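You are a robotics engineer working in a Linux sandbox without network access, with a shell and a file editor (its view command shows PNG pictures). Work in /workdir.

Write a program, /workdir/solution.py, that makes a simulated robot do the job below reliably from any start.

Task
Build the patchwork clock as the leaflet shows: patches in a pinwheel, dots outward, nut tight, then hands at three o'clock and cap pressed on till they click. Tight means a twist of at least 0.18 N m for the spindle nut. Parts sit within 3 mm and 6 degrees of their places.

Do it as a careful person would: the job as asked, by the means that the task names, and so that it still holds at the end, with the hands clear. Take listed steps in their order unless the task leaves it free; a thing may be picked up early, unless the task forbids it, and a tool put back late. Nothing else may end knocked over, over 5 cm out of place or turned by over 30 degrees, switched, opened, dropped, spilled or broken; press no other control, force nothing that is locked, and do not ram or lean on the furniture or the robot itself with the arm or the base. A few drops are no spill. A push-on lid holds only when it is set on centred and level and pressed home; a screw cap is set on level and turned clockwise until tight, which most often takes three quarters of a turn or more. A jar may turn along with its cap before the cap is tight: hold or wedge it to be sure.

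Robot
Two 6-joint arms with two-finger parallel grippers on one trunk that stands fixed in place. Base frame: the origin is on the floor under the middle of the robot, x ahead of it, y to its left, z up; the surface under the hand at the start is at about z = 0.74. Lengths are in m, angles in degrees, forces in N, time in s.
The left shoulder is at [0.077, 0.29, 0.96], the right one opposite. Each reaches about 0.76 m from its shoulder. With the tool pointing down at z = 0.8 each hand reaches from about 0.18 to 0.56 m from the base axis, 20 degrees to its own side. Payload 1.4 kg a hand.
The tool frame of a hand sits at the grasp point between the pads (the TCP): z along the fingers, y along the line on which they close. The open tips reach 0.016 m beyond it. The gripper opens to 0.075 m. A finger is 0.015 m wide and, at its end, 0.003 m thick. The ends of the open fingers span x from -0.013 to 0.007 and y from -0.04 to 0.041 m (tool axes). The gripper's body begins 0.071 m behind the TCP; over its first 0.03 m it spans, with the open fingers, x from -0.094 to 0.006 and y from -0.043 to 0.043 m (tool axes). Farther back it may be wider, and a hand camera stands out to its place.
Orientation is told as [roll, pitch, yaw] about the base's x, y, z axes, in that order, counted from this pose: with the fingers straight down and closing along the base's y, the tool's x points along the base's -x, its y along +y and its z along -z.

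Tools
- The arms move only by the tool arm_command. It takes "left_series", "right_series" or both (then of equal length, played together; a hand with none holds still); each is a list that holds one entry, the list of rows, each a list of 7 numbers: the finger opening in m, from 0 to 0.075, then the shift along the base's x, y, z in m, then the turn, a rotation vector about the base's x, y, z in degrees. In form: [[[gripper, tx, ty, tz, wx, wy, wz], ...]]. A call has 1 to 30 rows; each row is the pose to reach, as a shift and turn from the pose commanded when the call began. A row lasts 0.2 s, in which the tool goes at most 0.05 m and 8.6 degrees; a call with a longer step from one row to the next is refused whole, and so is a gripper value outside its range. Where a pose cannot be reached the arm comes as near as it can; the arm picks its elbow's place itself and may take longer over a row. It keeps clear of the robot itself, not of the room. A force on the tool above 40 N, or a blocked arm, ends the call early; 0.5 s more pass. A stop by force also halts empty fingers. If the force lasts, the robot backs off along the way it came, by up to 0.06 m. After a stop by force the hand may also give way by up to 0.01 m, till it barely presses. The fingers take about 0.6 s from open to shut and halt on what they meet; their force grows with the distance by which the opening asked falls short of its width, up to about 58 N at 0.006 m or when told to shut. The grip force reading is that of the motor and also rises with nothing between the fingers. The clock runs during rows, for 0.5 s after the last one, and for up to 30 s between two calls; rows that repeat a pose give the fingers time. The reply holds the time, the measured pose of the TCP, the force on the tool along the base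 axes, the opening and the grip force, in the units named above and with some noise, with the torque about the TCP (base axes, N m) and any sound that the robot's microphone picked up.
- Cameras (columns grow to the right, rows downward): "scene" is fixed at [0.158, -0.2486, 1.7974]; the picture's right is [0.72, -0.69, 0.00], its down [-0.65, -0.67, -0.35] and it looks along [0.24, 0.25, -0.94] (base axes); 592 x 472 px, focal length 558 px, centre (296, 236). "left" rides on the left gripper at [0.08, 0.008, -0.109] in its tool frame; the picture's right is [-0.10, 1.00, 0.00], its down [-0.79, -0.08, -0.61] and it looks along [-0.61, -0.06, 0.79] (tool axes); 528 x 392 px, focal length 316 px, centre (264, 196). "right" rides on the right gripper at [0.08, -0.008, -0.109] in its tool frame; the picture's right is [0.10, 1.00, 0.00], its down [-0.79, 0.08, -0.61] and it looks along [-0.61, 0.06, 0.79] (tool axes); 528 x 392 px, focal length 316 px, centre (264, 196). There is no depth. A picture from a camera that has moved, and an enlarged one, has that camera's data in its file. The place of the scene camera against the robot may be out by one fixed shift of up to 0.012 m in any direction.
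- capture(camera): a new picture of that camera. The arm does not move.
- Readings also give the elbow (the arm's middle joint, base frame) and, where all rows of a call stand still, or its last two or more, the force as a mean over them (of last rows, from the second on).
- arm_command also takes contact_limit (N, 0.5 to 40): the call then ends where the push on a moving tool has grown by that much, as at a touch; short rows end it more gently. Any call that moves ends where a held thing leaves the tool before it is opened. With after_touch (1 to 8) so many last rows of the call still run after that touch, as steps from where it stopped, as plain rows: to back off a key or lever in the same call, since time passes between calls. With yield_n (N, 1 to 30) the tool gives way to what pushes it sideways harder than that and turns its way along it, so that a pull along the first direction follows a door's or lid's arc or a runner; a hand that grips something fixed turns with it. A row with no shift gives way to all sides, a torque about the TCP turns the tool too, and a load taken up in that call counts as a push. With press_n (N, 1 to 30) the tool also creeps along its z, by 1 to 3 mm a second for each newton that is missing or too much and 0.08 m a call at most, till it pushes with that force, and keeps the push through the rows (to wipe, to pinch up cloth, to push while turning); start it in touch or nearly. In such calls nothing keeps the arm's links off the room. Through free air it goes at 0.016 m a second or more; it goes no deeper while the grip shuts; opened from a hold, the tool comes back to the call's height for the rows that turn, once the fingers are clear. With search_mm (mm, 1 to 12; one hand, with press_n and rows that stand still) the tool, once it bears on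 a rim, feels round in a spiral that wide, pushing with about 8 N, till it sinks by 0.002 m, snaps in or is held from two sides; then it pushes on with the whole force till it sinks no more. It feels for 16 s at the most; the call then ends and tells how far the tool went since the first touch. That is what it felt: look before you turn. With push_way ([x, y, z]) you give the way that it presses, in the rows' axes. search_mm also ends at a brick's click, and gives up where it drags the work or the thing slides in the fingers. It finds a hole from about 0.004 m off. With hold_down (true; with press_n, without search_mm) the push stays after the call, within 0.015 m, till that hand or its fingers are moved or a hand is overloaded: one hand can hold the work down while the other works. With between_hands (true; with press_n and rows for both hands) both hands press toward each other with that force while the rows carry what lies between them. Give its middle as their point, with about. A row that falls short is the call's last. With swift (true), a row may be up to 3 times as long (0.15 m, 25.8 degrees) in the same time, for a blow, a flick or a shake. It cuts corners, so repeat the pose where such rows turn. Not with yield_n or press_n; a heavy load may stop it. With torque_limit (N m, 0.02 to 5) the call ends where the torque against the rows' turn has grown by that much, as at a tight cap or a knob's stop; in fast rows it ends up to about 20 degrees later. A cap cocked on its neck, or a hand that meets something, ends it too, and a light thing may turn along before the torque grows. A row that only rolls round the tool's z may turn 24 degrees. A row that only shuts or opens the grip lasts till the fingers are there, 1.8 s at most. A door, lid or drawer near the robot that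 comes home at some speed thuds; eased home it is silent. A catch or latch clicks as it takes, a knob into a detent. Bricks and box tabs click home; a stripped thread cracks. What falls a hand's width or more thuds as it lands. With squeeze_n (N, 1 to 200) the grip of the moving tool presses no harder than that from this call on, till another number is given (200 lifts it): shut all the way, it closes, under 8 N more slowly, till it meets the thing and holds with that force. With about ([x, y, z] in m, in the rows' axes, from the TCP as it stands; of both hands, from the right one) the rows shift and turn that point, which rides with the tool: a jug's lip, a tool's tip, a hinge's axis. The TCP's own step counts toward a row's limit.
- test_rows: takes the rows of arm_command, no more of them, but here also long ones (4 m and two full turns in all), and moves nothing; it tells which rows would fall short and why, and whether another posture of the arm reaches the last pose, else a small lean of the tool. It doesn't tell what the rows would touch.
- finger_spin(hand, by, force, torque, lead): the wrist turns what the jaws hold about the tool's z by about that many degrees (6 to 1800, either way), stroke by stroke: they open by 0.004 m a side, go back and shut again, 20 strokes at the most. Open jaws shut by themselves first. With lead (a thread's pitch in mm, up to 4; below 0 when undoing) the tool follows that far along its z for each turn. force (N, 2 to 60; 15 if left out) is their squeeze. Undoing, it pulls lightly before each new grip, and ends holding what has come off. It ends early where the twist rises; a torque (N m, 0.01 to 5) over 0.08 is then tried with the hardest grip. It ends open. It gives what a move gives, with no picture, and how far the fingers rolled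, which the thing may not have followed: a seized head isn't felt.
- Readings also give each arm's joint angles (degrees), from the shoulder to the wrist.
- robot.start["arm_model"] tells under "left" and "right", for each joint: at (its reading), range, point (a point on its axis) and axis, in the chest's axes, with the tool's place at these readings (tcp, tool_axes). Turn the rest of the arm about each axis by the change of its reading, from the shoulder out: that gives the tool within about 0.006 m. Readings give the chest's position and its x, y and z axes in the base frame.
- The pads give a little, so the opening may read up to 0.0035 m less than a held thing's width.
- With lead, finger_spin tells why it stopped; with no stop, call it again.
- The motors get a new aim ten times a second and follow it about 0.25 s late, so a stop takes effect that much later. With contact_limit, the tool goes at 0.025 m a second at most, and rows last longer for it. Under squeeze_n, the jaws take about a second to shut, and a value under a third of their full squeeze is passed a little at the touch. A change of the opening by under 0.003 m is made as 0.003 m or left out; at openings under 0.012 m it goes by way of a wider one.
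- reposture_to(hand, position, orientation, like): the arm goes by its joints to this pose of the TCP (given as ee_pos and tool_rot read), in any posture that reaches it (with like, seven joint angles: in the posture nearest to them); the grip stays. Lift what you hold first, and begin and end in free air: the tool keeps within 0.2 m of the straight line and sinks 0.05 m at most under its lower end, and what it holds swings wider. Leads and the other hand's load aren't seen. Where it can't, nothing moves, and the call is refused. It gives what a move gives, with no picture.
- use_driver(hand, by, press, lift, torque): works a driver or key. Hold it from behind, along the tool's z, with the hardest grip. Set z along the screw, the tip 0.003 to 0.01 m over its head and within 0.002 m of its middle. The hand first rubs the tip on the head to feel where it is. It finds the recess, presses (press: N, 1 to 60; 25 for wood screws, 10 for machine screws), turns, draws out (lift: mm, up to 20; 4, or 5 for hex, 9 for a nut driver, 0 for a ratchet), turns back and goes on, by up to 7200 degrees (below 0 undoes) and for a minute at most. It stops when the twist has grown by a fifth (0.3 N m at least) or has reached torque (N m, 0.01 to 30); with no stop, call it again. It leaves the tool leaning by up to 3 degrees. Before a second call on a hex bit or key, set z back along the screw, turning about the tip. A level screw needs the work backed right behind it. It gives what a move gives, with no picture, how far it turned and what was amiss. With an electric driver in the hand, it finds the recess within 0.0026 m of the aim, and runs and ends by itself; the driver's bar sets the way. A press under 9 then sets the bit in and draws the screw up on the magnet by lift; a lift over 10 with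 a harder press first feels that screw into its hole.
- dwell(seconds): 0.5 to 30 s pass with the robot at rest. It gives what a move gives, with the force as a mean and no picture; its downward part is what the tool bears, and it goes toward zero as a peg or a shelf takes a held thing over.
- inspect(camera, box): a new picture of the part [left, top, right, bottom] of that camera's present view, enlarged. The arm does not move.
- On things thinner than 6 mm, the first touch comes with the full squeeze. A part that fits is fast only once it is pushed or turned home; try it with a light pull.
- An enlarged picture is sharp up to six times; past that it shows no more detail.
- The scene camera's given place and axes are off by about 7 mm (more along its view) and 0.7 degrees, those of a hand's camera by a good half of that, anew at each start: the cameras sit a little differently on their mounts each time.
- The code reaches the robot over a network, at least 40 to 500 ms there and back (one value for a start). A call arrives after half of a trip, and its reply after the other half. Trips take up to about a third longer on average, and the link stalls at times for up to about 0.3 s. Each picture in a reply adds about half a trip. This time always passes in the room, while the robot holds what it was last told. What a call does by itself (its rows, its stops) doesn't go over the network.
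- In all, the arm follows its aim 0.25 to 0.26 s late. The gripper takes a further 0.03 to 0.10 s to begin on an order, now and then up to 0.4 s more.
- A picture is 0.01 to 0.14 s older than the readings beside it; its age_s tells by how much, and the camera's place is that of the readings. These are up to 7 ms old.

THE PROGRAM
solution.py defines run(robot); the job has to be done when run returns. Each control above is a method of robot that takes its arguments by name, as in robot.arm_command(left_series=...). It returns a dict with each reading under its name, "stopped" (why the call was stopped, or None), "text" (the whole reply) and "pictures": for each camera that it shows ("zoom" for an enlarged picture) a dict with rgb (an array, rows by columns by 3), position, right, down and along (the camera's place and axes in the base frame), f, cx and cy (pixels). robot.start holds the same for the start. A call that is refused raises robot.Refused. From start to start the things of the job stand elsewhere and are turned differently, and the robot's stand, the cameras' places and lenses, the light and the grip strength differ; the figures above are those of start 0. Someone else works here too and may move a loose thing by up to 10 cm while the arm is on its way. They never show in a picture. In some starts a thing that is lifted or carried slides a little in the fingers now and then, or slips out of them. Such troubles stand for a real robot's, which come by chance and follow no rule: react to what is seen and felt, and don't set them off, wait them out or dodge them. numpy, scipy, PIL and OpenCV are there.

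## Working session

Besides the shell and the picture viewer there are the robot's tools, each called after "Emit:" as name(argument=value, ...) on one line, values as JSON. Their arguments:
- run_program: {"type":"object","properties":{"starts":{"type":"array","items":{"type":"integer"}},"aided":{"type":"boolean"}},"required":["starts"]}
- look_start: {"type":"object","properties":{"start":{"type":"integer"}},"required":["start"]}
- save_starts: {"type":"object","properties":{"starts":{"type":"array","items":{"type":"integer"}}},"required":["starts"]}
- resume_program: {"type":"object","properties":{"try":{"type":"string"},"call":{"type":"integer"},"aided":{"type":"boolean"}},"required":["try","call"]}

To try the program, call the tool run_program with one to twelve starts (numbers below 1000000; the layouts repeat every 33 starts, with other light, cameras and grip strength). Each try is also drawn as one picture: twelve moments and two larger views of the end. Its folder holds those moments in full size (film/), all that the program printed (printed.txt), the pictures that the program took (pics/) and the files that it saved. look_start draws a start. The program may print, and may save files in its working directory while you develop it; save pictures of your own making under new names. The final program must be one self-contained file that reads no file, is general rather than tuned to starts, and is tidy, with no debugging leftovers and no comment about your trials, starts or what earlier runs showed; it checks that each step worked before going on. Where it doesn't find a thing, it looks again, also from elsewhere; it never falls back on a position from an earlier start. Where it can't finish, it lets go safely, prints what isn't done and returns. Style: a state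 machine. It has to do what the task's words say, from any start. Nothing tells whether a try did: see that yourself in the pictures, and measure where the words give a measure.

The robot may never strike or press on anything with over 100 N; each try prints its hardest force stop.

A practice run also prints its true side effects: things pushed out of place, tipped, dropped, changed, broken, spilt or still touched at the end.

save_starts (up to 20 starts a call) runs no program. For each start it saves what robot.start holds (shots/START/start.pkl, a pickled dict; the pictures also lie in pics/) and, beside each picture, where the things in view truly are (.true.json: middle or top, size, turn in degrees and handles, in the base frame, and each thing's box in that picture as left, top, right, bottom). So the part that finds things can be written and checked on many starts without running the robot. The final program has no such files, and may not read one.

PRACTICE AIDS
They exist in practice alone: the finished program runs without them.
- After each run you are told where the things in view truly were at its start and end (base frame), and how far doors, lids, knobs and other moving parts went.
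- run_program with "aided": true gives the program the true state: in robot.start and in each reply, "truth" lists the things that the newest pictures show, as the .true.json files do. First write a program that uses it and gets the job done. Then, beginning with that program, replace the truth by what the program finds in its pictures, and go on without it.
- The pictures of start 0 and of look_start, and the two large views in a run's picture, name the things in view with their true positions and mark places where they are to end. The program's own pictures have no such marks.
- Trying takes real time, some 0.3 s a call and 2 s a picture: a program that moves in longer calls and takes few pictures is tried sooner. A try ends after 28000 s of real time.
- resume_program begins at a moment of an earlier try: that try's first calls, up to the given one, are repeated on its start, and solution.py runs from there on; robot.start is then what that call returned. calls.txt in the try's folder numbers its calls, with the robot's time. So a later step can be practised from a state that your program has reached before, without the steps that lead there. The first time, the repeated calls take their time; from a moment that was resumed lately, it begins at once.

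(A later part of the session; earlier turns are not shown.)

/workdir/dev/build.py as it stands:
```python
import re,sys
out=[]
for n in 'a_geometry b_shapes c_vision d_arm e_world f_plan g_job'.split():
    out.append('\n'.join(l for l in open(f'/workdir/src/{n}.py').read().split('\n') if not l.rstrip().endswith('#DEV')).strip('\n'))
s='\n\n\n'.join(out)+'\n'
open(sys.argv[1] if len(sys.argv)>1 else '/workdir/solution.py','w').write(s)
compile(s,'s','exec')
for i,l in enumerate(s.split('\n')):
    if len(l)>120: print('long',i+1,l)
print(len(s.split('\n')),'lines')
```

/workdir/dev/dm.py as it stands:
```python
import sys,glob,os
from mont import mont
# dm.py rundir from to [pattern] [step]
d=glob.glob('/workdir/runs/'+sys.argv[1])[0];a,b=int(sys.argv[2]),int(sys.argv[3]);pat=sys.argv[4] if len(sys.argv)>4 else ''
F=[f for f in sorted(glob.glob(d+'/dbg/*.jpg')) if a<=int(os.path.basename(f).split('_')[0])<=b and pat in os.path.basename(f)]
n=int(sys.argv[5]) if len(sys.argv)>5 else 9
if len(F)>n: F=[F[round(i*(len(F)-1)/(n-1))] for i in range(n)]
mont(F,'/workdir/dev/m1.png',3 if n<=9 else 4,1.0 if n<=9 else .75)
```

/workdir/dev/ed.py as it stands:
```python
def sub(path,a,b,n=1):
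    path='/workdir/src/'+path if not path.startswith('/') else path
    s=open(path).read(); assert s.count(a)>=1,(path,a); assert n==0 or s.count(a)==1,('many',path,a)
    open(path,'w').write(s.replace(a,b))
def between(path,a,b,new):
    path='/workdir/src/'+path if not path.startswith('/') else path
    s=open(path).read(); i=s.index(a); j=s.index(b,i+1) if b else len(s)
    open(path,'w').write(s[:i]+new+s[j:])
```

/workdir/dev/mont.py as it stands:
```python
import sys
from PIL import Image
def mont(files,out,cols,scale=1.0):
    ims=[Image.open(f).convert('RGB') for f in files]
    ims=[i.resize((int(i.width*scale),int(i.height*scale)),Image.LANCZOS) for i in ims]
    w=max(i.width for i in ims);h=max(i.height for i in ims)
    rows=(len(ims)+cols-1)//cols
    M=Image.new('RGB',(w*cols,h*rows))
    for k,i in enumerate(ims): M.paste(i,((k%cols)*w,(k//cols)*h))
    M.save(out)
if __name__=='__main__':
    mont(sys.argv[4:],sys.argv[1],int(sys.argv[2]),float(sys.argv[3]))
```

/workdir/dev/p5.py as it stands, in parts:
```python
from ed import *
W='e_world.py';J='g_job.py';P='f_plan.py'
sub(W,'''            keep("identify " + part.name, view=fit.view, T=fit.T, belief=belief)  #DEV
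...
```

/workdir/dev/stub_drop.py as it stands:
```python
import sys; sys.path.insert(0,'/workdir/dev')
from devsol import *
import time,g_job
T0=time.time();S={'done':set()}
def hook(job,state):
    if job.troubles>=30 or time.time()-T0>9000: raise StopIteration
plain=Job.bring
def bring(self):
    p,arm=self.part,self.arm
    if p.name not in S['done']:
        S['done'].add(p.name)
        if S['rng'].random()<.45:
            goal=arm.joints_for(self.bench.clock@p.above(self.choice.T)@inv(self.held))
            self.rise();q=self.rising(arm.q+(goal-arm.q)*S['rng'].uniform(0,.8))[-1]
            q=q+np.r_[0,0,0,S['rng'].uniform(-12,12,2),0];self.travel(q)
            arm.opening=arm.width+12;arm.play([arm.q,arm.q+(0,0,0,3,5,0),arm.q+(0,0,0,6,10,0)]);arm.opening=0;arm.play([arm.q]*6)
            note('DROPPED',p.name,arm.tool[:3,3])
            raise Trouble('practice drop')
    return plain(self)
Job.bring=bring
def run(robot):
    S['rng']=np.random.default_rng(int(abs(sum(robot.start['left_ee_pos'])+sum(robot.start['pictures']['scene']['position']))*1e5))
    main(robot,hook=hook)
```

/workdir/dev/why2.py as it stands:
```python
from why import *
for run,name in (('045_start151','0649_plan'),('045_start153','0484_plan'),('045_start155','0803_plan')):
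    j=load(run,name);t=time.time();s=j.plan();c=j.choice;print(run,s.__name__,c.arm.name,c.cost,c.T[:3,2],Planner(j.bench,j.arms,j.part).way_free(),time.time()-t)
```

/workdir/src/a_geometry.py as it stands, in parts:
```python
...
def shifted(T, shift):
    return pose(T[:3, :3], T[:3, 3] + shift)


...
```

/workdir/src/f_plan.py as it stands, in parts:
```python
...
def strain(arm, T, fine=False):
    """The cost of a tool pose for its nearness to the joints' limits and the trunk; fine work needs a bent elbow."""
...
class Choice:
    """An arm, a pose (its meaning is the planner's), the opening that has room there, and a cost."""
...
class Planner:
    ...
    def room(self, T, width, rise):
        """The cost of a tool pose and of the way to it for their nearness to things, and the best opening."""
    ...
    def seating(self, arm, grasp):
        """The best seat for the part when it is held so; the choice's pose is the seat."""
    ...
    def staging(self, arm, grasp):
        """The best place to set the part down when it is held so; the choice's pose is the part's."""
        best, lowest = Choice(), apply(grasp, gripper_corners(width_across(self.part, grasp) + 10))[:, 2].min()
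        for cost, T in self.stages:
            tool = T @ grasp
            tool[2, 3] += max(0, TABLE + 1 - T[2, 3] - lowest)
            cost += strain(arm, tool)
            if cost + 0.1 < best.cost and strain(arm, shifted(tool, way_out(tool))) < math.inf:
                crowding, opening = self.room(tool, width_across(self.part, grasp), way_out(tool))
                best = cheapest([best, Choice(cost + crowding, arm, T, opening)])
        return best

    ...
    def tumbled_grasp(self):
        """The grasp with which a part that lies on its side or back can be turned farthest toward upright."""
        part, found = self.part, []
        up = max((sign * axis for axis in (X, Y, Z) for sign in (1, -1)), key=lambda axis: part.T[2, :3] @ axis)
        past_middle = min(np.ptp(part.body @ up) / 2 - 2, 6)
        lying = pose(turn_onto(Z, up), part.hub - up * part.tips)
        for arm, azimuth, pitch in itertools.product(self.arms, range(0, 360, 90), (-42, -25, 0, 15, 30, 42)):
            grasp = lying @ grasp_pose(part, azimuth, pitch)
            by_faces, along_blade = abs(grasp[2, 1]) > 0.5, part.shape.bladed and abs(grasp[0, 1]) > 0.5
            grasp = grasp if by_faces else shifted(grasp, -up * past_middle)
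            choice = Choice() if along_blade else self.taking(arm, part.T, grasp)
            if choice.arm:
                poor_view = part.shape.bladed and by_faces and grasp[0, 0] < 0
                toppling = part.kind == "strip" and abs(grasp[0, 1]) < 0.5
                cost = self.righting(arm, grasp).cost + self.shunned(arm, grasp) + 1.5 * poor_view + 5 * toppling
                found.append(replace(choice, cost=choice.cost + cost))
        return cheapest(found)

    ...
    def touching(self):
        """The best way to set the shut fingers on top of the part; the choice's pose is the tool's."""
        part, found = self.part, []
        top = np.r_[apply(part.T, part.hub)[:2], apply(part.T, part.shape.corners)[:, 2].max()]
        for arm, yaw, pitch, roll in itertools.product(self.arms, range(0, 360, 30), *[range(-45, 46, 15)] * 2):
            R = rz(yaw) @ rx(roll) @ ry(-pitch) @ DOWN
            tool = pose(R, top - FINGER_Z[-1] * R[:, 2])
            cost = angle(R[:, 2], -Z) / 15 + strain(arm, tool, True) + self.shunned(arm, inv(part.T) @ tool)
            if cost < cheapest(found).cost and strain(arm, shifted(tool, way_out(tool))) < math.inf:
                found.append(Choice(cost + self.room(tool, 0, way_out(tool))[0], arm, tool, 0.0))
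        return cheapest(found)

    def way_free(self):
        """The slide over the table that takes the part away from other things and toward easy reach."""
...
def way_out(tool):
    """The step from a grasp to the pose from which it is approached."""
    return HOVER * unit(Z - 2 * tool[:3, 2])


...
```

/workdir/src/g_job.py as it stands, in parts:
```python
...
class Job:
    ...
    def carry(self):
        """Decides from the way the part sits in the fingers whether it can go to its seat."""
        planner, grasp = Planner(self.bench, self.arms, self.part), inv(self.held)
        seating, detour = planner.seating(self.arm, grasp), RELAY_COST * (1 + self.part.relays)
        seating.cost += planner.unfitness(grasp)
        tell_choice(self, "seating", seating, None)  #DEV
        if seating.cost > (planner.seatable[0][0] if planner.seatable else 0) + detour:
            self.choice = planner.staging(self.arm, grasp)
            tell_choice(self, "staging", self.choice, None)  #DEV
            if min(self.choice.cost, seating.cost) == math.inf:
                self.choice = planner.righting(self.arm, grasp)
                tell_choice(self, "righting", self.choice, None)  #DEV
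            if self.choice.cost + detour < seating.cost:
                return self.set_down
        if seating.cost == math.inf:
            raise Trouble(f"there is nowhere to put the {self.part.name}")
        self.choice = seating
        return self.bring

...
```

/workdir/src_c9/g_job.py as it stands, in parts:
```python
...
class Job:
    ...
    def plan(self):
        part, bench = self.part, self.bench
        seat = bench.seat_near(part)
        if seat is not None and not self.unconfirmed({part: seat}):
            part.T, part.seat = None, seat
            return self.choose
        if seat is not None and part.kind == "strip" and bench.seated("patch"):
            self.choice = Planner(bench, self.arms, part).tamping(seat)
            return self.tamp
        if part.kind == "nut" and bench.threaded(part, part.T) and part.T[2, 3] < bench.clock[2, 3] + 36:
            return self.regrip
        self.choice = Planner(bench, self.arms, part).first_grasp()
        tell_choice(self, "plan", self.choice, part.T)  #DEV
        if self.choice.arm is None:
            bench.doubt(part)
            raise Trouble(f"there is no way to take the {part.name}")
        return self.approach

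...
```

Emit:
resume_program(try="045_start150", call=1521, aided=true)

```text
start 150: the program ran to its end; ended at 2660 s after 355 calls; force stops 0; side effects: clock cap is still touched; picture: runs/048_start150/film.png
truly, at the start (base frame, m): clock board middle [0.457, 0.107, 0.782], turned 89.0 degrees; clock patch middle [0.415, 0.257, 0.758], turned -10.0 degrees; clock patch middle [0.393, 0.36, 0.758], turned -87.0 degrees; clock patch middle [0.527, 0.284, 0.758], turned -104.0 degrees; clock patch middle [0.608, 0.397, 0.752], turned 126.0 degrees; hour strip middle [0.527, -0.037, 0.753], turned -163.0 degrees; hour strip middle [0.551, -0.102, 0.753], turned -91.0 degrees; hour strip middle [0.55, -0.158, 0.753], turned -91.0 degrees; hour strip middle [0.505, -0.23, 0.753], turned 10.0 degrees; centre square middle [0.426, -0.234, 0.755], turned 64.0 degrees; spindle nut middle [0.479, -0.146, 0.75], turned 82.0 degrees; hour hand middle [0.393, -0.023, 0.76], turned 175.0 degrees; minute hand middle [0.321, -0.168, 0.744], turned 12.0 degrees; spindle cap middle [0.459, -0.198, 0.752], turned 179.0 degrees; clock parts board middle [0.48, -0.128, 0.746], turned -91.0 degrees; patch board middle [0.445, 0.313, 0.743], turned -87.0 degrees
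truly, at the end (base frame, m): clock board middle [0.467, 0.099, 0.782], turned 88.0 degrees; clock patch middle [0.437, 0.06, 0.776], turned 88.0 degrees; clock patch middle [0.44, 0.141, 0.776], turned -2.0 degrees; clock patch middle [0.521, 0.138, 0.776], turned -92.0 degrees; clock patch middle [0.518, 0.057, 0.776], turned 178.0 degrees; hour strip middle [0.519, 0.098, 0.771], turned -92.0 degrees; hour strip middle [0.48, 0.14, 0.771], turned -2.0 degrees; hour strip middle [0.477, 0.059, 0.771], turned 178.0 degrees; hour strip middle [0.438, 0.101, 0.771], turned 88.0 degrees; centre square middle [0.479, 0.099, 0.779], turned 87.0 degrees; spindle nut middle [0.479, 0.099, 0.792], turned -158.0 degrees; hour hand middle [0.48, 0.117, 0.803], turned 88.0 degrees; minute hand middle [0.449, 0.1, 0.813], turned 88.0 degrees; spindle cap middle [0.479, 0.099, 0.831], turned -137.0 degrees; clock parts board middle [0.48, -0.128, 0.746], turned -91.0 degrees; patch board middle [0.445, 0.313, 0.743], turned -87.0 degrees
```

```bash
cd /workdir; dev/tr 048_start150 1520 2000 "STATE (slide|pick|set_d|release|bring)|TROUBLE|slide|righting|RESULT|identify|plan [lrn]|approach [0-9]" 160 | head -70; cd dev; python3 dm.py 048_start150 1520 1680 "cap" 12
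```

```text
[1525] identify cap False 0.82 0.76 1.00 0.82 [359.11 45.13 756.98] 173.48
[1525] identify cap True 0.82 0.76 1.00 0.77 [359.1 45.13 757.] 173.47
[1525] plan left 14.16 open 29.81 [-0. 5.52 -11.43] q [-54.59 56.35 81.22 54.53 22.43 -47.11] pitch 155.00
[1528] approach 0.82 [0. 0. 0.1 -2.4 0.14 -0.26] [1.18 -0.65 3.47 0. 0. 0.] 0.01
[1528] STATE pick t 2081.50
[1541] righting left 13.75 open 29.84 [282.87 -74.98 749.23]
[1541] STATE set_down t 2095.20
[1553] identify cap False 0.73 0.64 1.00 0.73 [289.38 -72.93 739.23] 39.28
[1553] identify cap True 0.85 0.83 1.00 0.80 [293.88 -66.22 744.27] 87.56
[1553] plan left 5.59 open 29.81 [11.53 -0. 9.02] q [-68.89 69.51 53.95 71.1 17.33 -51.13] pitch 65.00
[1558] approach 0.80 [0. 0. -0.03 -2.47 1.78 0.1] [-0.97 -2.13 4.11 0. 0. 0.] 0.00
[1558] STATE pick t 2135.70
[1569] STATE set_down t 2148.80
[1575] plan left 0.44 open 29.96 [0.23 0.13 17.89] q [-60.53 52.99 78.54 44.62 -4.02 -25.6] pitch 6.00
[1580] identify cap False 0.85 0.81 1.00 0.85 [286.03 -29.1 755.68] 179.11
[1580] identify cap True 0.85 0.81 1.00 0.80 [286.03 -29.1 755.68] 179.12
[1581] plan right 14.24 open 29.81 [-0. -5.52 -11.43] q [37.88 56.12 81.4 59.87 16.57 -40.09] pitch 155.00
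[1586] approach 0.87 [0. 0. 0.08 1.26 -1.65 0.02] [-2.43 2.49 2.52 0. 0. 0.] 0.00
[1586] STATE pick t 2186.70
[1595] righting right 13.71 open 29.99 [282.57 74.79 749.16]
[1595] STATE set_down t 2197.30
[1608] identify cap False 0.62 0.66 1.00 0.62 [282.72 73.99 749.08] 13.53
[1608] identify cap True 0.84 0.83 1.00 0.79 [286.7 67.57 745.45] 88.03
[1608] plan left 6.74 open 29.81 [12.03 -0. 6.9] q [-42.2 20.95 140.81 -7.14 -9.67 -13.71] pitch -60.00
[1611] approach 0.93 [0. 0. -0. 0.47 0.26 -0.] [-0.29 -1.04 -0.7 0. 0. 0.] 0.00
[1611] STATE pick t 2233.00
[1626] STATE set_down t 2249.20
[1633] plan left 0.69 open 29.81 [-0.26 -0. 17.89] q [-38.75 28.5 124.21 29.79 4.73 102.81] pitch 6.00
[1638] identify cap False 0.81 0.77 1.00 0.81 [315.59 102.15 752.09] 179.81
[1638] identify cap True 0.66 0.67 1.00 0.61 [319. 105.78 746.67] 86.07
[1639] plan left 14.72 open 29.81 [-5.52 0. -11.43] q [-57.41 37.71 119.28 29.7 23.5 -74.99] pitch 155.00
[1643] approach 0.83 [0. 0. 0.06 -0.46 0.8 0.] [-0.46 0.33 3.51 0. 0. 0.] 0.00
[1643] STATE pick t 2288.30
[1656] righting left 14.14 open 29.83 [282.83 -75.07 749.64]
[1656] STATE set_down t 2302.50
[1668] identify cap False 0.71 0.62 1.00 0.61 [282.53 -74.05 739.23] 40.75
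[1668] identify cap True 0.86 0.83 1.00 0.71 [286.33 -66.51 743.95] 89.07
[1671] identify cap False 0.69 0.64 1.00 0.59 [282.63 -73.07 737.37] 36.62
[1671] identify cap True 0.86 0.84 1.00 0.71 [285.77 -66.25 744.02] 89.04
[1674] identify cap False 0.48 0.50 1.00 0.38 [281.72 -73.36 744.04] 11.54
[1674] identify cap True 0.84 0.82 1.00 0.69 [283.56 -67.66 743.79] 89.46
[1677] identify cap False 0.49 0.58 1.00 0.39 [283.61 -72.38 749.81] 16.20
[1677] identify cap True 0.85 0.83 1.00 0.70 [285.44 -65.7 744.74] 89.18
[1680] identify cap False 0.47 0.54 1.00 0.37 [286.54 -71.52 735.5] 14.15
[1680] identify cap True 0.82 0.79 1.00 0.67 [287.01 -66.75 742.79] 89.46
[1680] plan right 5.55 open 29.81 [11.19 -0. 8.56] q [41.66 19.95 153.78 -34.24 12.91 18.55] pitch -48.00
[1683] approach 0.94 [0. 0. -0. -0.18 0.1 -0.07] [-1.41 1.71 -0.31 0. 0. 0.] 0.00
[1683] STATE pick t 2355.20
[1694] STATE set_down t 2367.30
[1701] plan left 0.69 open 29.96 [-0.23 -0.13 17.89] q [-58.34 54.08 76.44 44.91 -1.23 2.06] pitch 6.00
[1708] identify cap False 0.80 0.73 1.00 0.80 [312.33 -66.25 755.46] 179.31
[1708] identify cap True 0.70 0.76 1.00 0.55 [316.4 -69.7 748.7] 76.42
[1709] plan right 14.23 open 29.86 [0.07 -5.52 -11.43] q [30.53 54.9 83.93 58.8 16.28 -37.94] pitch 155.00
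[1714] approach 0.86 [0. 0. 0.19 -0.22 -2.35 0.03] [-4.09 1.87 1.67 0. 0. 0.] 0.00
[1714] STATE pick t 2414.70
[1725] righting right 13.66 open 29.99 [282.77 74.89 749.08]
[1725] STATE set_down t 2426.60
[1738] identify cap False 0.60 0.66 1.00 0.50 [288.46 73.5 746.71] 13.33
[1738] identify cap True 0.85 0.82 1.00 0.70 [292.22 67.47 744.96] 87.97
[1741] identify cap False 0.57 0.64 1.00 0.47 [287.55 73.29 747.68] 13.95
[1741] identify cap True 0.83 0.80 1.00 0.68 [291.35 67.13 745.52] 87.93
[1744] identify cap False 0.50 0.54 1.00 0.40 [286.54 74.8 752.94] 4.20
[1744] identify cap True 0.87 0.85 1.00 0.72 [289.99 69.16 746.68] 88.16
[1747] identify cap False 0.59 0.67 1.00 0.00 [291.44 71.16 729.4] 41.21
[1747] identify cap True 0.85 0.82 1.00 0.70 [290.9 67.74 747.41] 87.46
[1750] identify cap False 0.51 0.59 1.00 0.41 [286.9 70.93 741.02] 17.04
[1750] identify cap True 0.89 0.87 1.00 0.74 [290.77 67.04 745.72] 88.05
[1750] plan left 6.44 open 29.81 [12.03 -0. 6.9] q [-41.72 21.5 139.88 -6.84 -9.14 -12.7] pitch -60.00
[1753] approach 0.93 [0. 0. -0. 0.39 0.22 0.01] [-0.85 -1.2 -0.61 0. 0. 0.] 0.00
[1753] STATE pick t 2481.30
```

View /workdir/dev/m1.png

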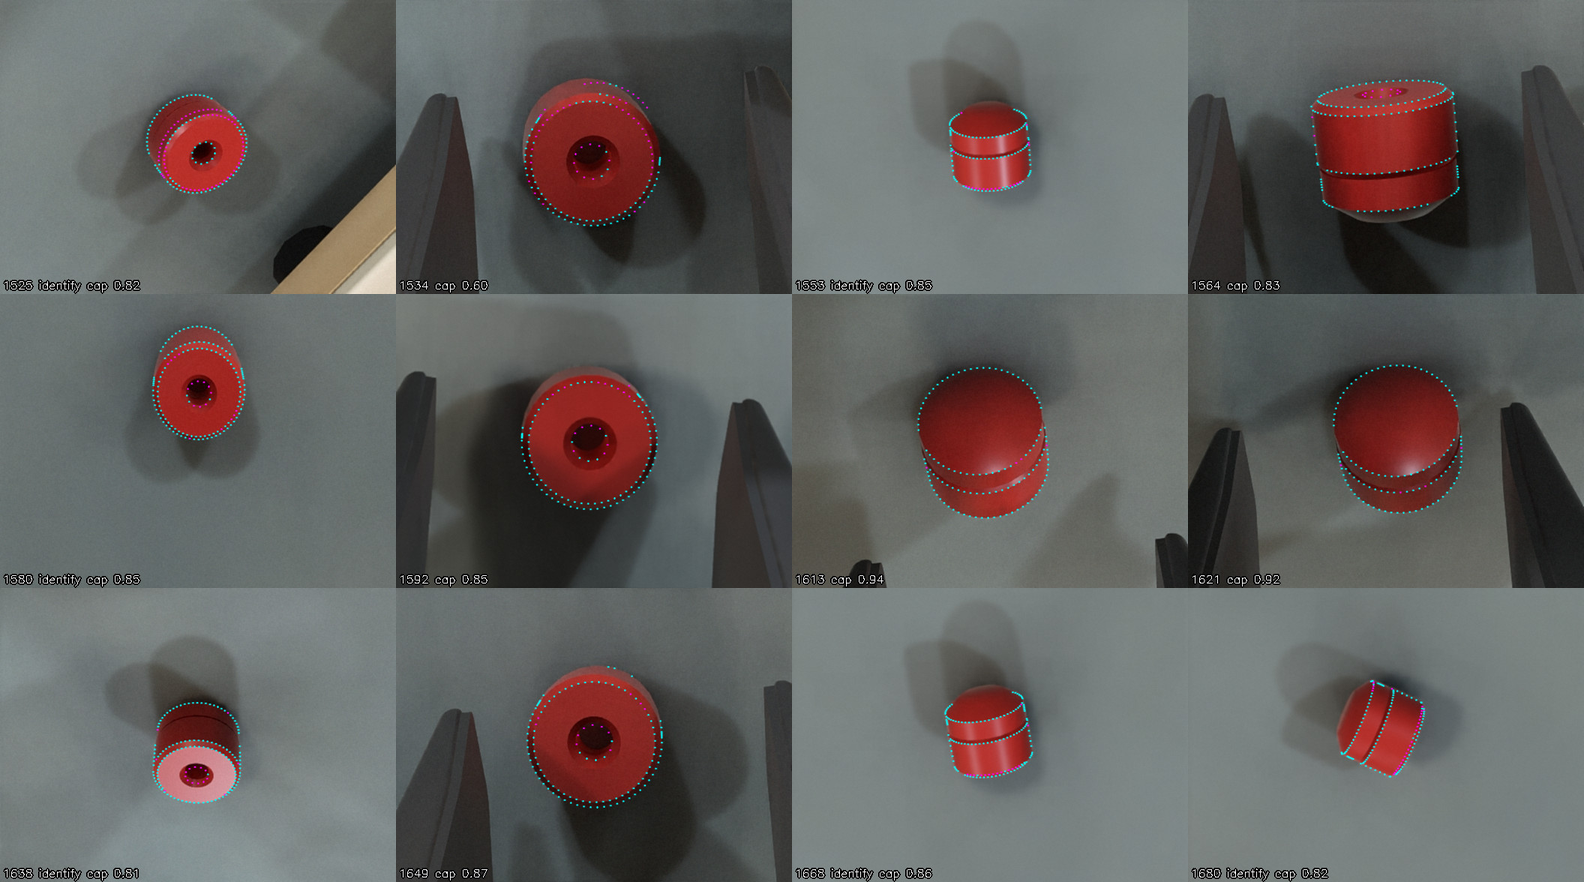

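```bash
cd /workdir; dev/tr 048_start150 1520 2000 "set down|staging|righting" 160 | head -20; grep -h "set down" runs/045*/trace.txt | awk '{print}' | sed -E 's/  +/ /g' | cut -c1-70 | head -40
```

```text
[1541] staging none
[1541] righting left 13.75 open 29.84 [282.87 -74.98 749.23]
[1545] set down [4.62 -0.88 3.52 0.3 -1.3 0.45] [-3.6 1.5 8.1]
[1569] staging left 0.50 open 29.95 [280. -80. 740.]
[1573] set down [-0.41 1.41 45.6 0. -0.13 0.19] [-1.8 1.1 -0.3]
[1595] staging none
[1595] righting right 13.71 open 29.99 [282.57 74.79 749.16]
[1600] set down [0.64 1.18 0.24 0.9 -0.08 0.08] [-1.9 -2.9 3.1]
[1626] staging left 1.75 open 19.88 [280. 80. 740.]
[1631] set down [5.36 -0.68 47.17 0.19 0.01 0.46] [1.1 -0.1 6.]
[1656] staging none
[1656] righting left 14.14 open 29.83 [282.83 -75.07 749.64]
[1660] set down [0.04 -0.34 2.22 -0.25 0.43 0.49] [0.6 1.2 4.5]
[1694] staging right 1.39 open 29.85 [280. -80. 740.]
[1699] set down [4.95 1.48 27.41 1.28 -1.04 0.18] [1.8 -4.5 8.9]
[1725] staging none
[1725] righting right 13.66 open 29.99 [282.77 74.89 749.08]
[1730] set down [0.72 1.02 0.4 0.2 -0.03 -0.13] [1.8 -0.4 2.7]
[1768] staging left 1.73 open 19.87 [280. 80. 740.]
[1773] set down [3.5 -0.23 46.6 0.23 0.4 0.46] [0.6 1. 6.1]
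[177] set down [ 0.33 -0.63 -0.36 -0.18 0.07 0.05] [-1.9 -2.4 4.7]
[346] set down [-0.85 -1.01 0.18 -0.37 0.36 -0.04] [0.5 0.8 7. ]
[398] set down [ 0.48 0.29 4.39 0.07 -0.04 -0.13] [-0.2 0.7 1.5]
[548] set down [-0.59 0.73 1.03 0.06 0.04 0.05] [-0.3 -1.1 3.3]
[658] set down [ 2.02 -2.65 -0.18 -1.43 0.28 -0.11] [1.9 0. 2.3]
[689] set down [-1.58 1.42 -1.25 0.8 0.96 -0.4 ] [-1.8 0.8 0.9]
[950] set down [ 1.27 -4.09 2.75 -0.91 -0.06 -0.25] [-1.4 1.1 5.8]
[1053] set down [ 0.53 -0.37 -0.37 0.09 -0.09 -0.15] [-0.2 -0.9 2.6]
[1331] set down [ 2.39 -2.48 -0.04 -1.11 -0.41 -0.07] [-2.8 0.5 2.5]
[1493] set down [ 1.12 0.39 -0.66 0.24 -0.18 -0.2 ] [-1.2 -1.4 3.8]
[1721] set down [-1.46 1.9 2.42 0.13 0.09 -0.19] [-2. 2.9 5.1]
[1940] set down [-0.38 -0.12 2.53 -0.22 -0.13 -0.15] [-3.2 3. 5.9]
[2182] set down [-2.51 3.15 2.59 0.38 0.16 0.05] [-0.4 1.1 6.1]
[2431] set down [-1.72 0.95 2.4 0.4 0.39 0. ] [-0.5 0.1 7.5]
[2671] set down [-1.51 2.7 2.44 0.42 0.38 0.09] [-1.5 2.7 6.1]
[2968] set down [-1.97 3.68 2.43 0.68 0.45 0.24] [-0.9 0.6 6.3]
[497] set down [ 0.56 -0.49 -0.76 -0.18 -0.08 -0.22] [ 2.6 -1.6 2.3]
[531] set down [-1.19 -0.52 2.05 -0.56 0.5 0.04] [0.4 0.2 6.7]
[656] set down [-1.45 1.93 1.85 0.3 0.15 0.09] [-1.9 3.7 4.7]
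[790] set down [-0.17 2.75 1.68 0.37 0.12 0.13] [-1.6 2.6 4.6]
[920] set down [ 0.27 -1.62 -1.59 -0.7 0.93 0.64] [0.8 0.4 1.2]
[956] set down [-0.47 1.41 25.83 0.45 0.51 0.22] [ 0. -0.1 0.3]
[249] set down [ 1.84 0.63 -2.66 0.28 -0.3 -0.02] [-2.4 0.1 3.2]
[344] set down [ 0.94 -0.96 -0.04 -0.28 -0.01 -0.21] [ 0.1 -0.4 3.2]
[259] set down [-0.08 0.24 0.48 -0.13 0.03 -0.15] [-1.9 -1.5 6.1]
[307] set down [ 0.33 -1.06 1.62 -0.22 -0.02 0.07] [ 0.5 -0.5 3.9]
[315] set down [ 0.87 0.35 0.59 -0.43 0.16 -0.2 ] [-0.7 1.9 3.3]
[342] set down [-0.85 -0.8 -2.17 -0.2 0.1 -0.01] [-2.8 -1.9 4.4]
[462] set down [ 0.74 0.01 0.98 -0.49 0.33 -0.09] [0.1 1.2 4.1]
[693] set down [-0.31 -0.1 3.09 0.07 0.12 -0.2 ] [ 0.5 -0.4 5.8]
```

```bash
cd /workdir/dev; python3 - <<'E'
from ed import *
sub('f_plan.py','''            tool = T @ grasp
            tool[2, 3] += max(0, TABLE + 1 - T[2, 3] - lowest)
            cost += strain(arm, tool)
''','''            fall = max(0, TABLE + 1 - T[2, 3] - lowest)
            tool = shifted(T @ grasp, fall * Z)
            cost += strain(arm, tool) if fall < 6 else math.inf
''')
sub('f_plan.py','''        part, found = self.part, []
        top = np.r_''','''        part, way, found = self.part, self.way_free(), []
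        top = np.r_''')
sub('f_plan.py','''                found.append(Choice(cost + self.room(tool, 0, way_out(tool))[0], arm, tool, 0.0))
''','''                crowding = max(self.room(shifted(tool, share * way), 0, way_out(tool))[0] for share in (0, 0.5, 1))
                found.append(Choice(cost + 3 * crowding, arm, tool, 0.0))
''')
E
python3 why2.py; ./rs 045_start150 1521_find
```

```text
045_start151 slide left 3.0040529051637974 [ 0.43 -0.25 -0.87] [-44.62  -5.87   0.  ] 0.14113473892211914
045_start153 approach right 6.920323328478027 [-0.  1.  0.] [-27.39  35.7    0.  ] 0.7511627674102783
045_start155 slide right 4.214391751029759 [-0.65 -0.12 -0.75] [41.57 17.22  0.  ] 0.17020916938781738
```

Emit:
resume_program(try="045_start150", call=1521, aided=true)

```text
start 150: the program ran to its end; ended at 2468 s after 339 calls; force stops 0; side effects: none; picture: runs/049_start150/film.png
truly, at the start (base frame, m): clock board middle [0.457, 0.107, 0.782], turned 89.0 degrees; clock patch middle [0.415, 0.257, 0.758], turned -10.0 degrees; clock patch middle [0.393, 0.36, 0.758], turned -87.0 degrees; clock patch middle [0.527, 0.284, 0.758], turned -104.0 degrees; clock patch middle [0.608, 0.397, 0.752], turned 126.0 degrees; hour strip middle [0.527, -0.037, 0.753], turned -163.0 degrees; hour strip middle [0.551, -0.102, 0.753], turned -91.0 degrees; hour strip middle [0.55, -0.158, 0.753], turned -91.0 degrees; hour strip middle [0.505, -0.23, 0.753], turned 10.0 degrees; centre square middle [0.426, -0.234, 0.755], turned 64.0 degrees; spindle nut middle [0.479, -0.146, 0.75], turned 82.0 degrees; hour hand middle [0.393, -0.023, 0.76], turned 175.0 degrees; minute hand middle [0.321, -0.168, 0.744], turned 12.0 degrees; spindle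 cap middle [0.459, -0.198, 0.752], turned 179.0 degrees; clock parts board middle [0.48, -0.128, 0.746], turned -91.0 degrees; patch board middle [0.445, 0.313, 0.743], turned -87.0 degrees
truly, at the end (base frame, m): clock board middle [0.455, 0.108, 0.782], turned 89.0 degrees; clock patch middle [0.426, 0.068, 0.776], turned 89.0 degrees; clock patch middle [0.427, 0.149, 0.776], turned -1.0 degrees; clock patch middle [0.508, 0.148, 0.776], turned -91.0 degrees; clock patch middle [0.507, 0.066, 0.776], turned 179.0 degrees; hour strip middle [0.507, 0.107, 0.771], turned -91.0 degrees; hour strip middle [0.468, 0.148, 0.771], turned -1.0 degrees; hour strip middle [0.466, 0.067, 0.771], turned 179.0 degrees; hour strip middle [0.426, 0.108, 0.771], turned 89.0 degrees; centre square middle [0.467, 0.108, 0.779], turned 88.0 degrees; spindle nut middle [0.467, 0.108, 0.792], turned -157.0 degrees; hour hand middle [0.467, 0.126, 0.803], turned 89.0 degrees; minute hand middle [0.437, 0.108, 0.813], turned 89.0 degrees; spindle cap middle [0.467, 0.108, 0.825], turned -15.0 degrees; patch board middle [0.445, 0.313, 0.743], turned -87.0 degrees; clock parts board middle [0.48, -0.128, 0.746], turned -91.0 degrees
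While in state 'insert': the cap does not go in
While in state 'insert': the cap does not go in
While in state 'insert': the cap does not go in
```

```bash
cd /workdir; dev/tr 049_start150 1520 2000 "set down|TROUBLE|RESULT" 160 | head -20; dev/rs 045_start154 0375_find
```

```text
[1551] set down [3.67 -2.19 8.13 -0.17 -0.49 0.88] [-5.1 2.4 7.5]
[1578] set down [0.66 1.19 0.06 0.42 0. 0.08] [-2.2 -2.5 3.4]
[1757] TROUBLE the cap does not go in
[1780] TROUBLE the cap does not go in
[1801] TROUBLE the cap does not go in
[1808] set down [0.39 -1.78 3.18 0.26 0.02 0.13] [2.5 -4.8 2.8]
[1859] RESULT cap True 0.95 1.00 [0.07 0.08 0.01 0.17 -0.22 0.]
```

Emit:
resume_program(try="045_start154", call=375, aided=true)

```text
start 154: the program ran to its end; ended at 560 s after 89 calls; force stops 0; side effects: none; picture: runs/050_start154/film.png
truly, at the start (base frame, m): clock board middle [0.475, 0.041, 0.782], turned -92.0 degrees; clock patch middle [0.376, 0.192, 0.758], turned 150.0 degrees; clock patch middle [0.382, 0.32, 0.758], turned -98.0 degrees; clock patch middle [0.501, 0.189, 0.758], turned 23.0 degrees; clock patch middle [0.546, 0.361, 0.758], turned 96.0 degrees; hour strip middle [0.423, -0.117, 0.753], turned 2.0 degrees; hour strip middle [0.55, -0.152, 0.753], turned -90.0 degrees; hour strip middle [0.55, -0.208, 0.753], turned -90.0 degrees; hour strip middle [0.536, -0.279, 0.753], turned -2.0 degrees; centre square middle [0.51, -0.082, 0.755], turned 176.0 degrees; spindle nut middle [0.476, -0.133, 0.75], turned -1.0 degrees; hour hand middle [0.385, -0.114, 0.757], turned -90.0 degrees; minute hand middle [0.336, -0.201, 0.744], turned 37.0 degrees; spindle cap middle [0.47, -0.28, 0.752], turned 147.0 degrees; patch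 board middle [0.465, 0.265, 0.743], turned -90.0 degrees; clock parts board middle [0.48, -0.18, 0.746], turned -90.0 degrees
truly, at the end (base frame, m): clock board middle [0.475, 0.041, 0.782], turned -91.0 degrees; clock patch middle [0.376, 0.192, 0.758], turned 150.0 degrees; clock patch middle [0.382, 0.32, 0.758], turned -98.0 degrees; clock patch middle [0.501, 0.189, 0.758], turned 23.0 degrees; clock patch middle [0.546, 0.361, 0.758], turned 96.0 degrees; hour strip middle [0.423, -0.117, 0.753], turned 2.0 degrees; hour strip middle [0.463, 0.082, 0.771], turned -1.0 degrees; hour strip middle [0.547, -0.208, 0.753], turned -92.0 degrees; hour strip middle [0.461, 0.001, 0.771], turned 178.0 degrees; centre square middle [0.462, 0.041, 0.779], turned 180.0 degrees; spindle nut middle [0.476, -0.133, 0.75], turned -1.0 degrees; hour hand middle [0.385, -0.114, 0.757], turned -90.0 degrees; minute hand middle [0.336, -0.201, 0.744], turned 37.0 degrees; spindle cap middle [0.47, -0.28, 0.752], turned 147.0 degrees; clock parts board middle [0.48, -0.18, 0.746], turned -90.0 degrees; patch board middle [0.465, 0.265, 0.743], turned -90.0 degrees
```

```bash
cd /workdir; dev/tr 049_start150 1578 1860 " insert \[|TROUBLE|RESULT|plan [lr]|seating|click" 170 | head -40; dev/tr 049_start150 1578 1640 "held|seat \[" 170 | head -30; cd dev; python3 dm.py 049_start150 1600 1850 "cap" 12
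```

```text
[1586] plan left 6.77 open 29.81 [12.03 -0. 6.9] q [-41.23 20.6 143.08 -11.6 -10.48 -13.46] pitch -60.00
[1614] seating left 30.72 open 29.86 [0. 0. 49.]
[1634] insert [-0.3 0.01 -4.45 0.02 0.95 0.] gap -1.55 depth 0.00 sight [-0.02 0.43 -0.9]
[1647] insert [-0.06 0.16 -5.47 -0.64 0.83 -0.] gap -0.53 depth -1.20 sight [-0.02 0.44 -0.9]
[1658] insert [-0.1 0.36 -5.91 -0.48 0.68 -0.] gap -0.09 depth -1.61 sight [-0.02 0.43 -0.9]
[1669] insert [0.19 0.45 -5.93 -0.87 0.23 -0.] gap -0.07 depth -1.68 sight [-0.03 0.44 -0.9]
[1684] insert [1.37 -0.29 -7.74 0.6 -0.16 0.] gap 1.74 depth -1.73 sight [-0.03 0.42 -0.91]
[1701] insert [-0.22 0.58 -4.97 0.37 0.1 -0.] gap -1.03 depth -0.39 sight [-0.03 0.42 -0.91]
[1718] insert [-0.09 0.2 -5.47 -0.26 0.21 0.] gap -0.53 depth -1.19 sight [-0.03 0.43 -0.9]
[1732] insert [0.11 1.04 -5.89 -0.75 0.69 0.] gap -0.11 depth -1.59 sight [-0.03 0.44 -0.9]
[1746] insert [-0.35 0.58 -5.88 0.06 0.26 0.] gap -0.12 depth -1.68 sight [-0.03 0.42 -0.91]
[1757] insert [1.69 -0.83 -7.77 -0.84 -0.09 -0.] gap 1.77 depth -1.77 sight [-0.03 0.44 -0.9]
[1757] TROUBLE the cap does not go in
[1759] seating left 30.61 open 29.84 [0. 0. 49.]
[1780] insert [-0.37 1.06 -5.67 0.07 0.18 0.] gap -0.33 depth -0.39 sight [-0.04 0.43 -0.9]
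[1780] TROUBLE the cap does not go in
[1782] seating left 30.78 open 29.85 [0. 0. 49.]
[1801] insert [-0.45 -1.59 -6.73 -0.04 -0.28 -0.] gap 0.73 depth -0.64 sight [-0.04 0.42 -0.9]
[1801] TROUBLE the cap does not go in
[1814] plan left 0.41 open 29.81 [-0.26 0. 17.89] q [-47.05 31.93 118.19 26.12 -4.2 -27.58] pitch 6.00
[1832] seating left 0.35 open 29.98 [0. 0. 49.]
[1849] insert [-0.05 0.14 -0.73 0.35 0.9 0.] gap -5.27 depth 0.00 sight [-0.49 -0.41 -0.77]
[1849] STATE click t 2452.70
[1851] click 10 False [0.29 0.44 -0.71 0.32 0.86 -0.]
[1853] click 18 True [0.03 -0.57 0.8 0.42 1.07 -0.]
[1859] RESULT cap True 0.95 1.00 [0.07 0.08 0.01 0.17 -0.22 0.]
[1614] held 0.94 0.70 [0.11 -0.13 0.04 0.21 0.46 0.38] w 12.40
[1618] held 0.74 0.71 [0.17 -0. -0.23 -0.02 0.02 -0.03] w 12.40
[1620] held 0.74 0.71 [0.02 -0.01 -0.05 0.06 -0.07 0.1] w 12.40
[1620] seat [-0.5 0.55 -21.55 0.6 -0.92 0.] ledge 6.00 gap 15.55 aside 1.50 F [0. 1.2 0.]
[1622] seat [2.82 0.25 -12.98 0.03 -0.5 -0.] ledge 6.00 gap 6.98 aside 1.88 F [1.3 -0.7 0.3]
[1624] seat [1.06 -0.18 -14.6 -0.52 0.5 0.] ledge 6.00 gap 8.60 aside 0.20 F [-0.3 -0.3 -0.7]
[1626] seat [1.61 0.01 -7.21 0.04 -0.09 -0.] ledge 6.00 gap 1.21 aside 1.22 F [0.9 0.2 0.4]
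[1628] seat [0.57 -0.11 -7.74 -0.16 0.45 0.] ledge 6.00 gap 1.74 aside 0.11 F [-1.9 -0.8 0.]
[1633] held 0.81 0.72 [0.02 0.03 -0.08 -0.08 -0.14 -0.15] w 12.40
[1634] seat [-0.33 0.52 -5.53 0.02 0.95 0.] ledge 6.00 gap -0.47 aside 0.54 F [-0.8 -0.7 1.7]
[1636] held 0.82 0.71 [-0.02 -0.01 0.06 0.02 0.13 0.03] w 12.40
[1637] seat [0.42 -0.35 -8.28 -1.01 0.61 -0.] ledge 6.00 gap 2.28 aside 0.48 F [-0.5 -0.9 -0.6]
[1639] seat [1.71 -0.22 -7.95 -0.95 0.01 0.] ledge 6.00 gap 1.95 aside 1.10 F [0. -0.1 0.]
```

View /workdir/dev/m1.png

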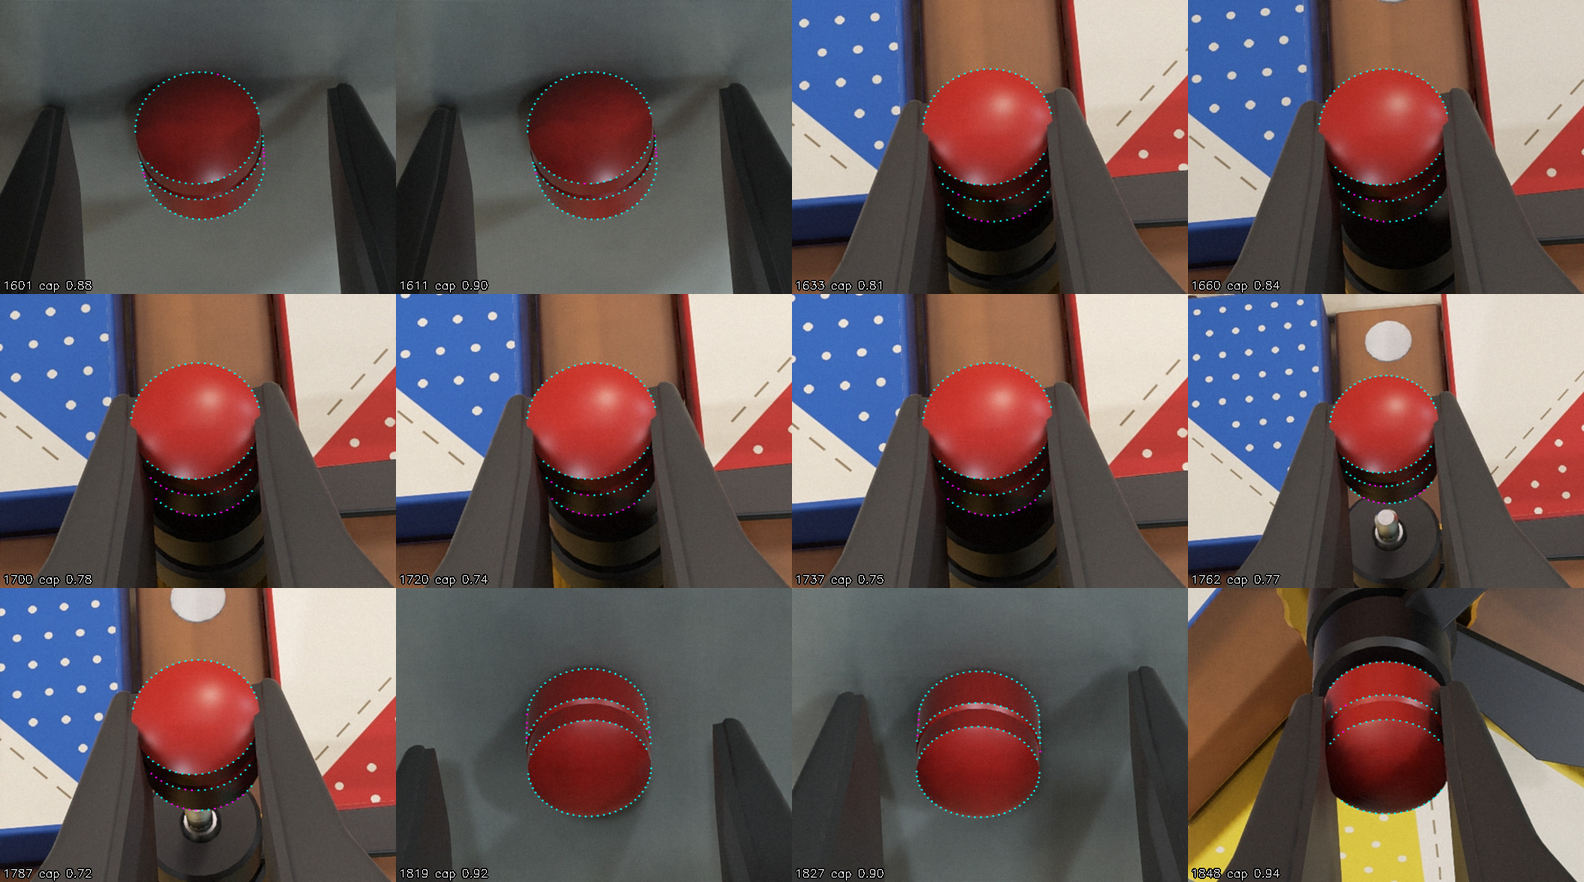

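```bash
cd /workdir/dev; python3 - <<'E'
from ed import *
sub('g_job.py','''            if min(self.choice.cost, seating.cost) == math.inf:
''','''            if self.choice.arm is None:
''')
E
cd ..; python3 dev/build.py /tmp/s.py; tar czf src_ctx11b.tgz src dev/*.py dev/tr dev/rs; cp dev/stub_drop.py solution.py
```

```text
2505 lines
```

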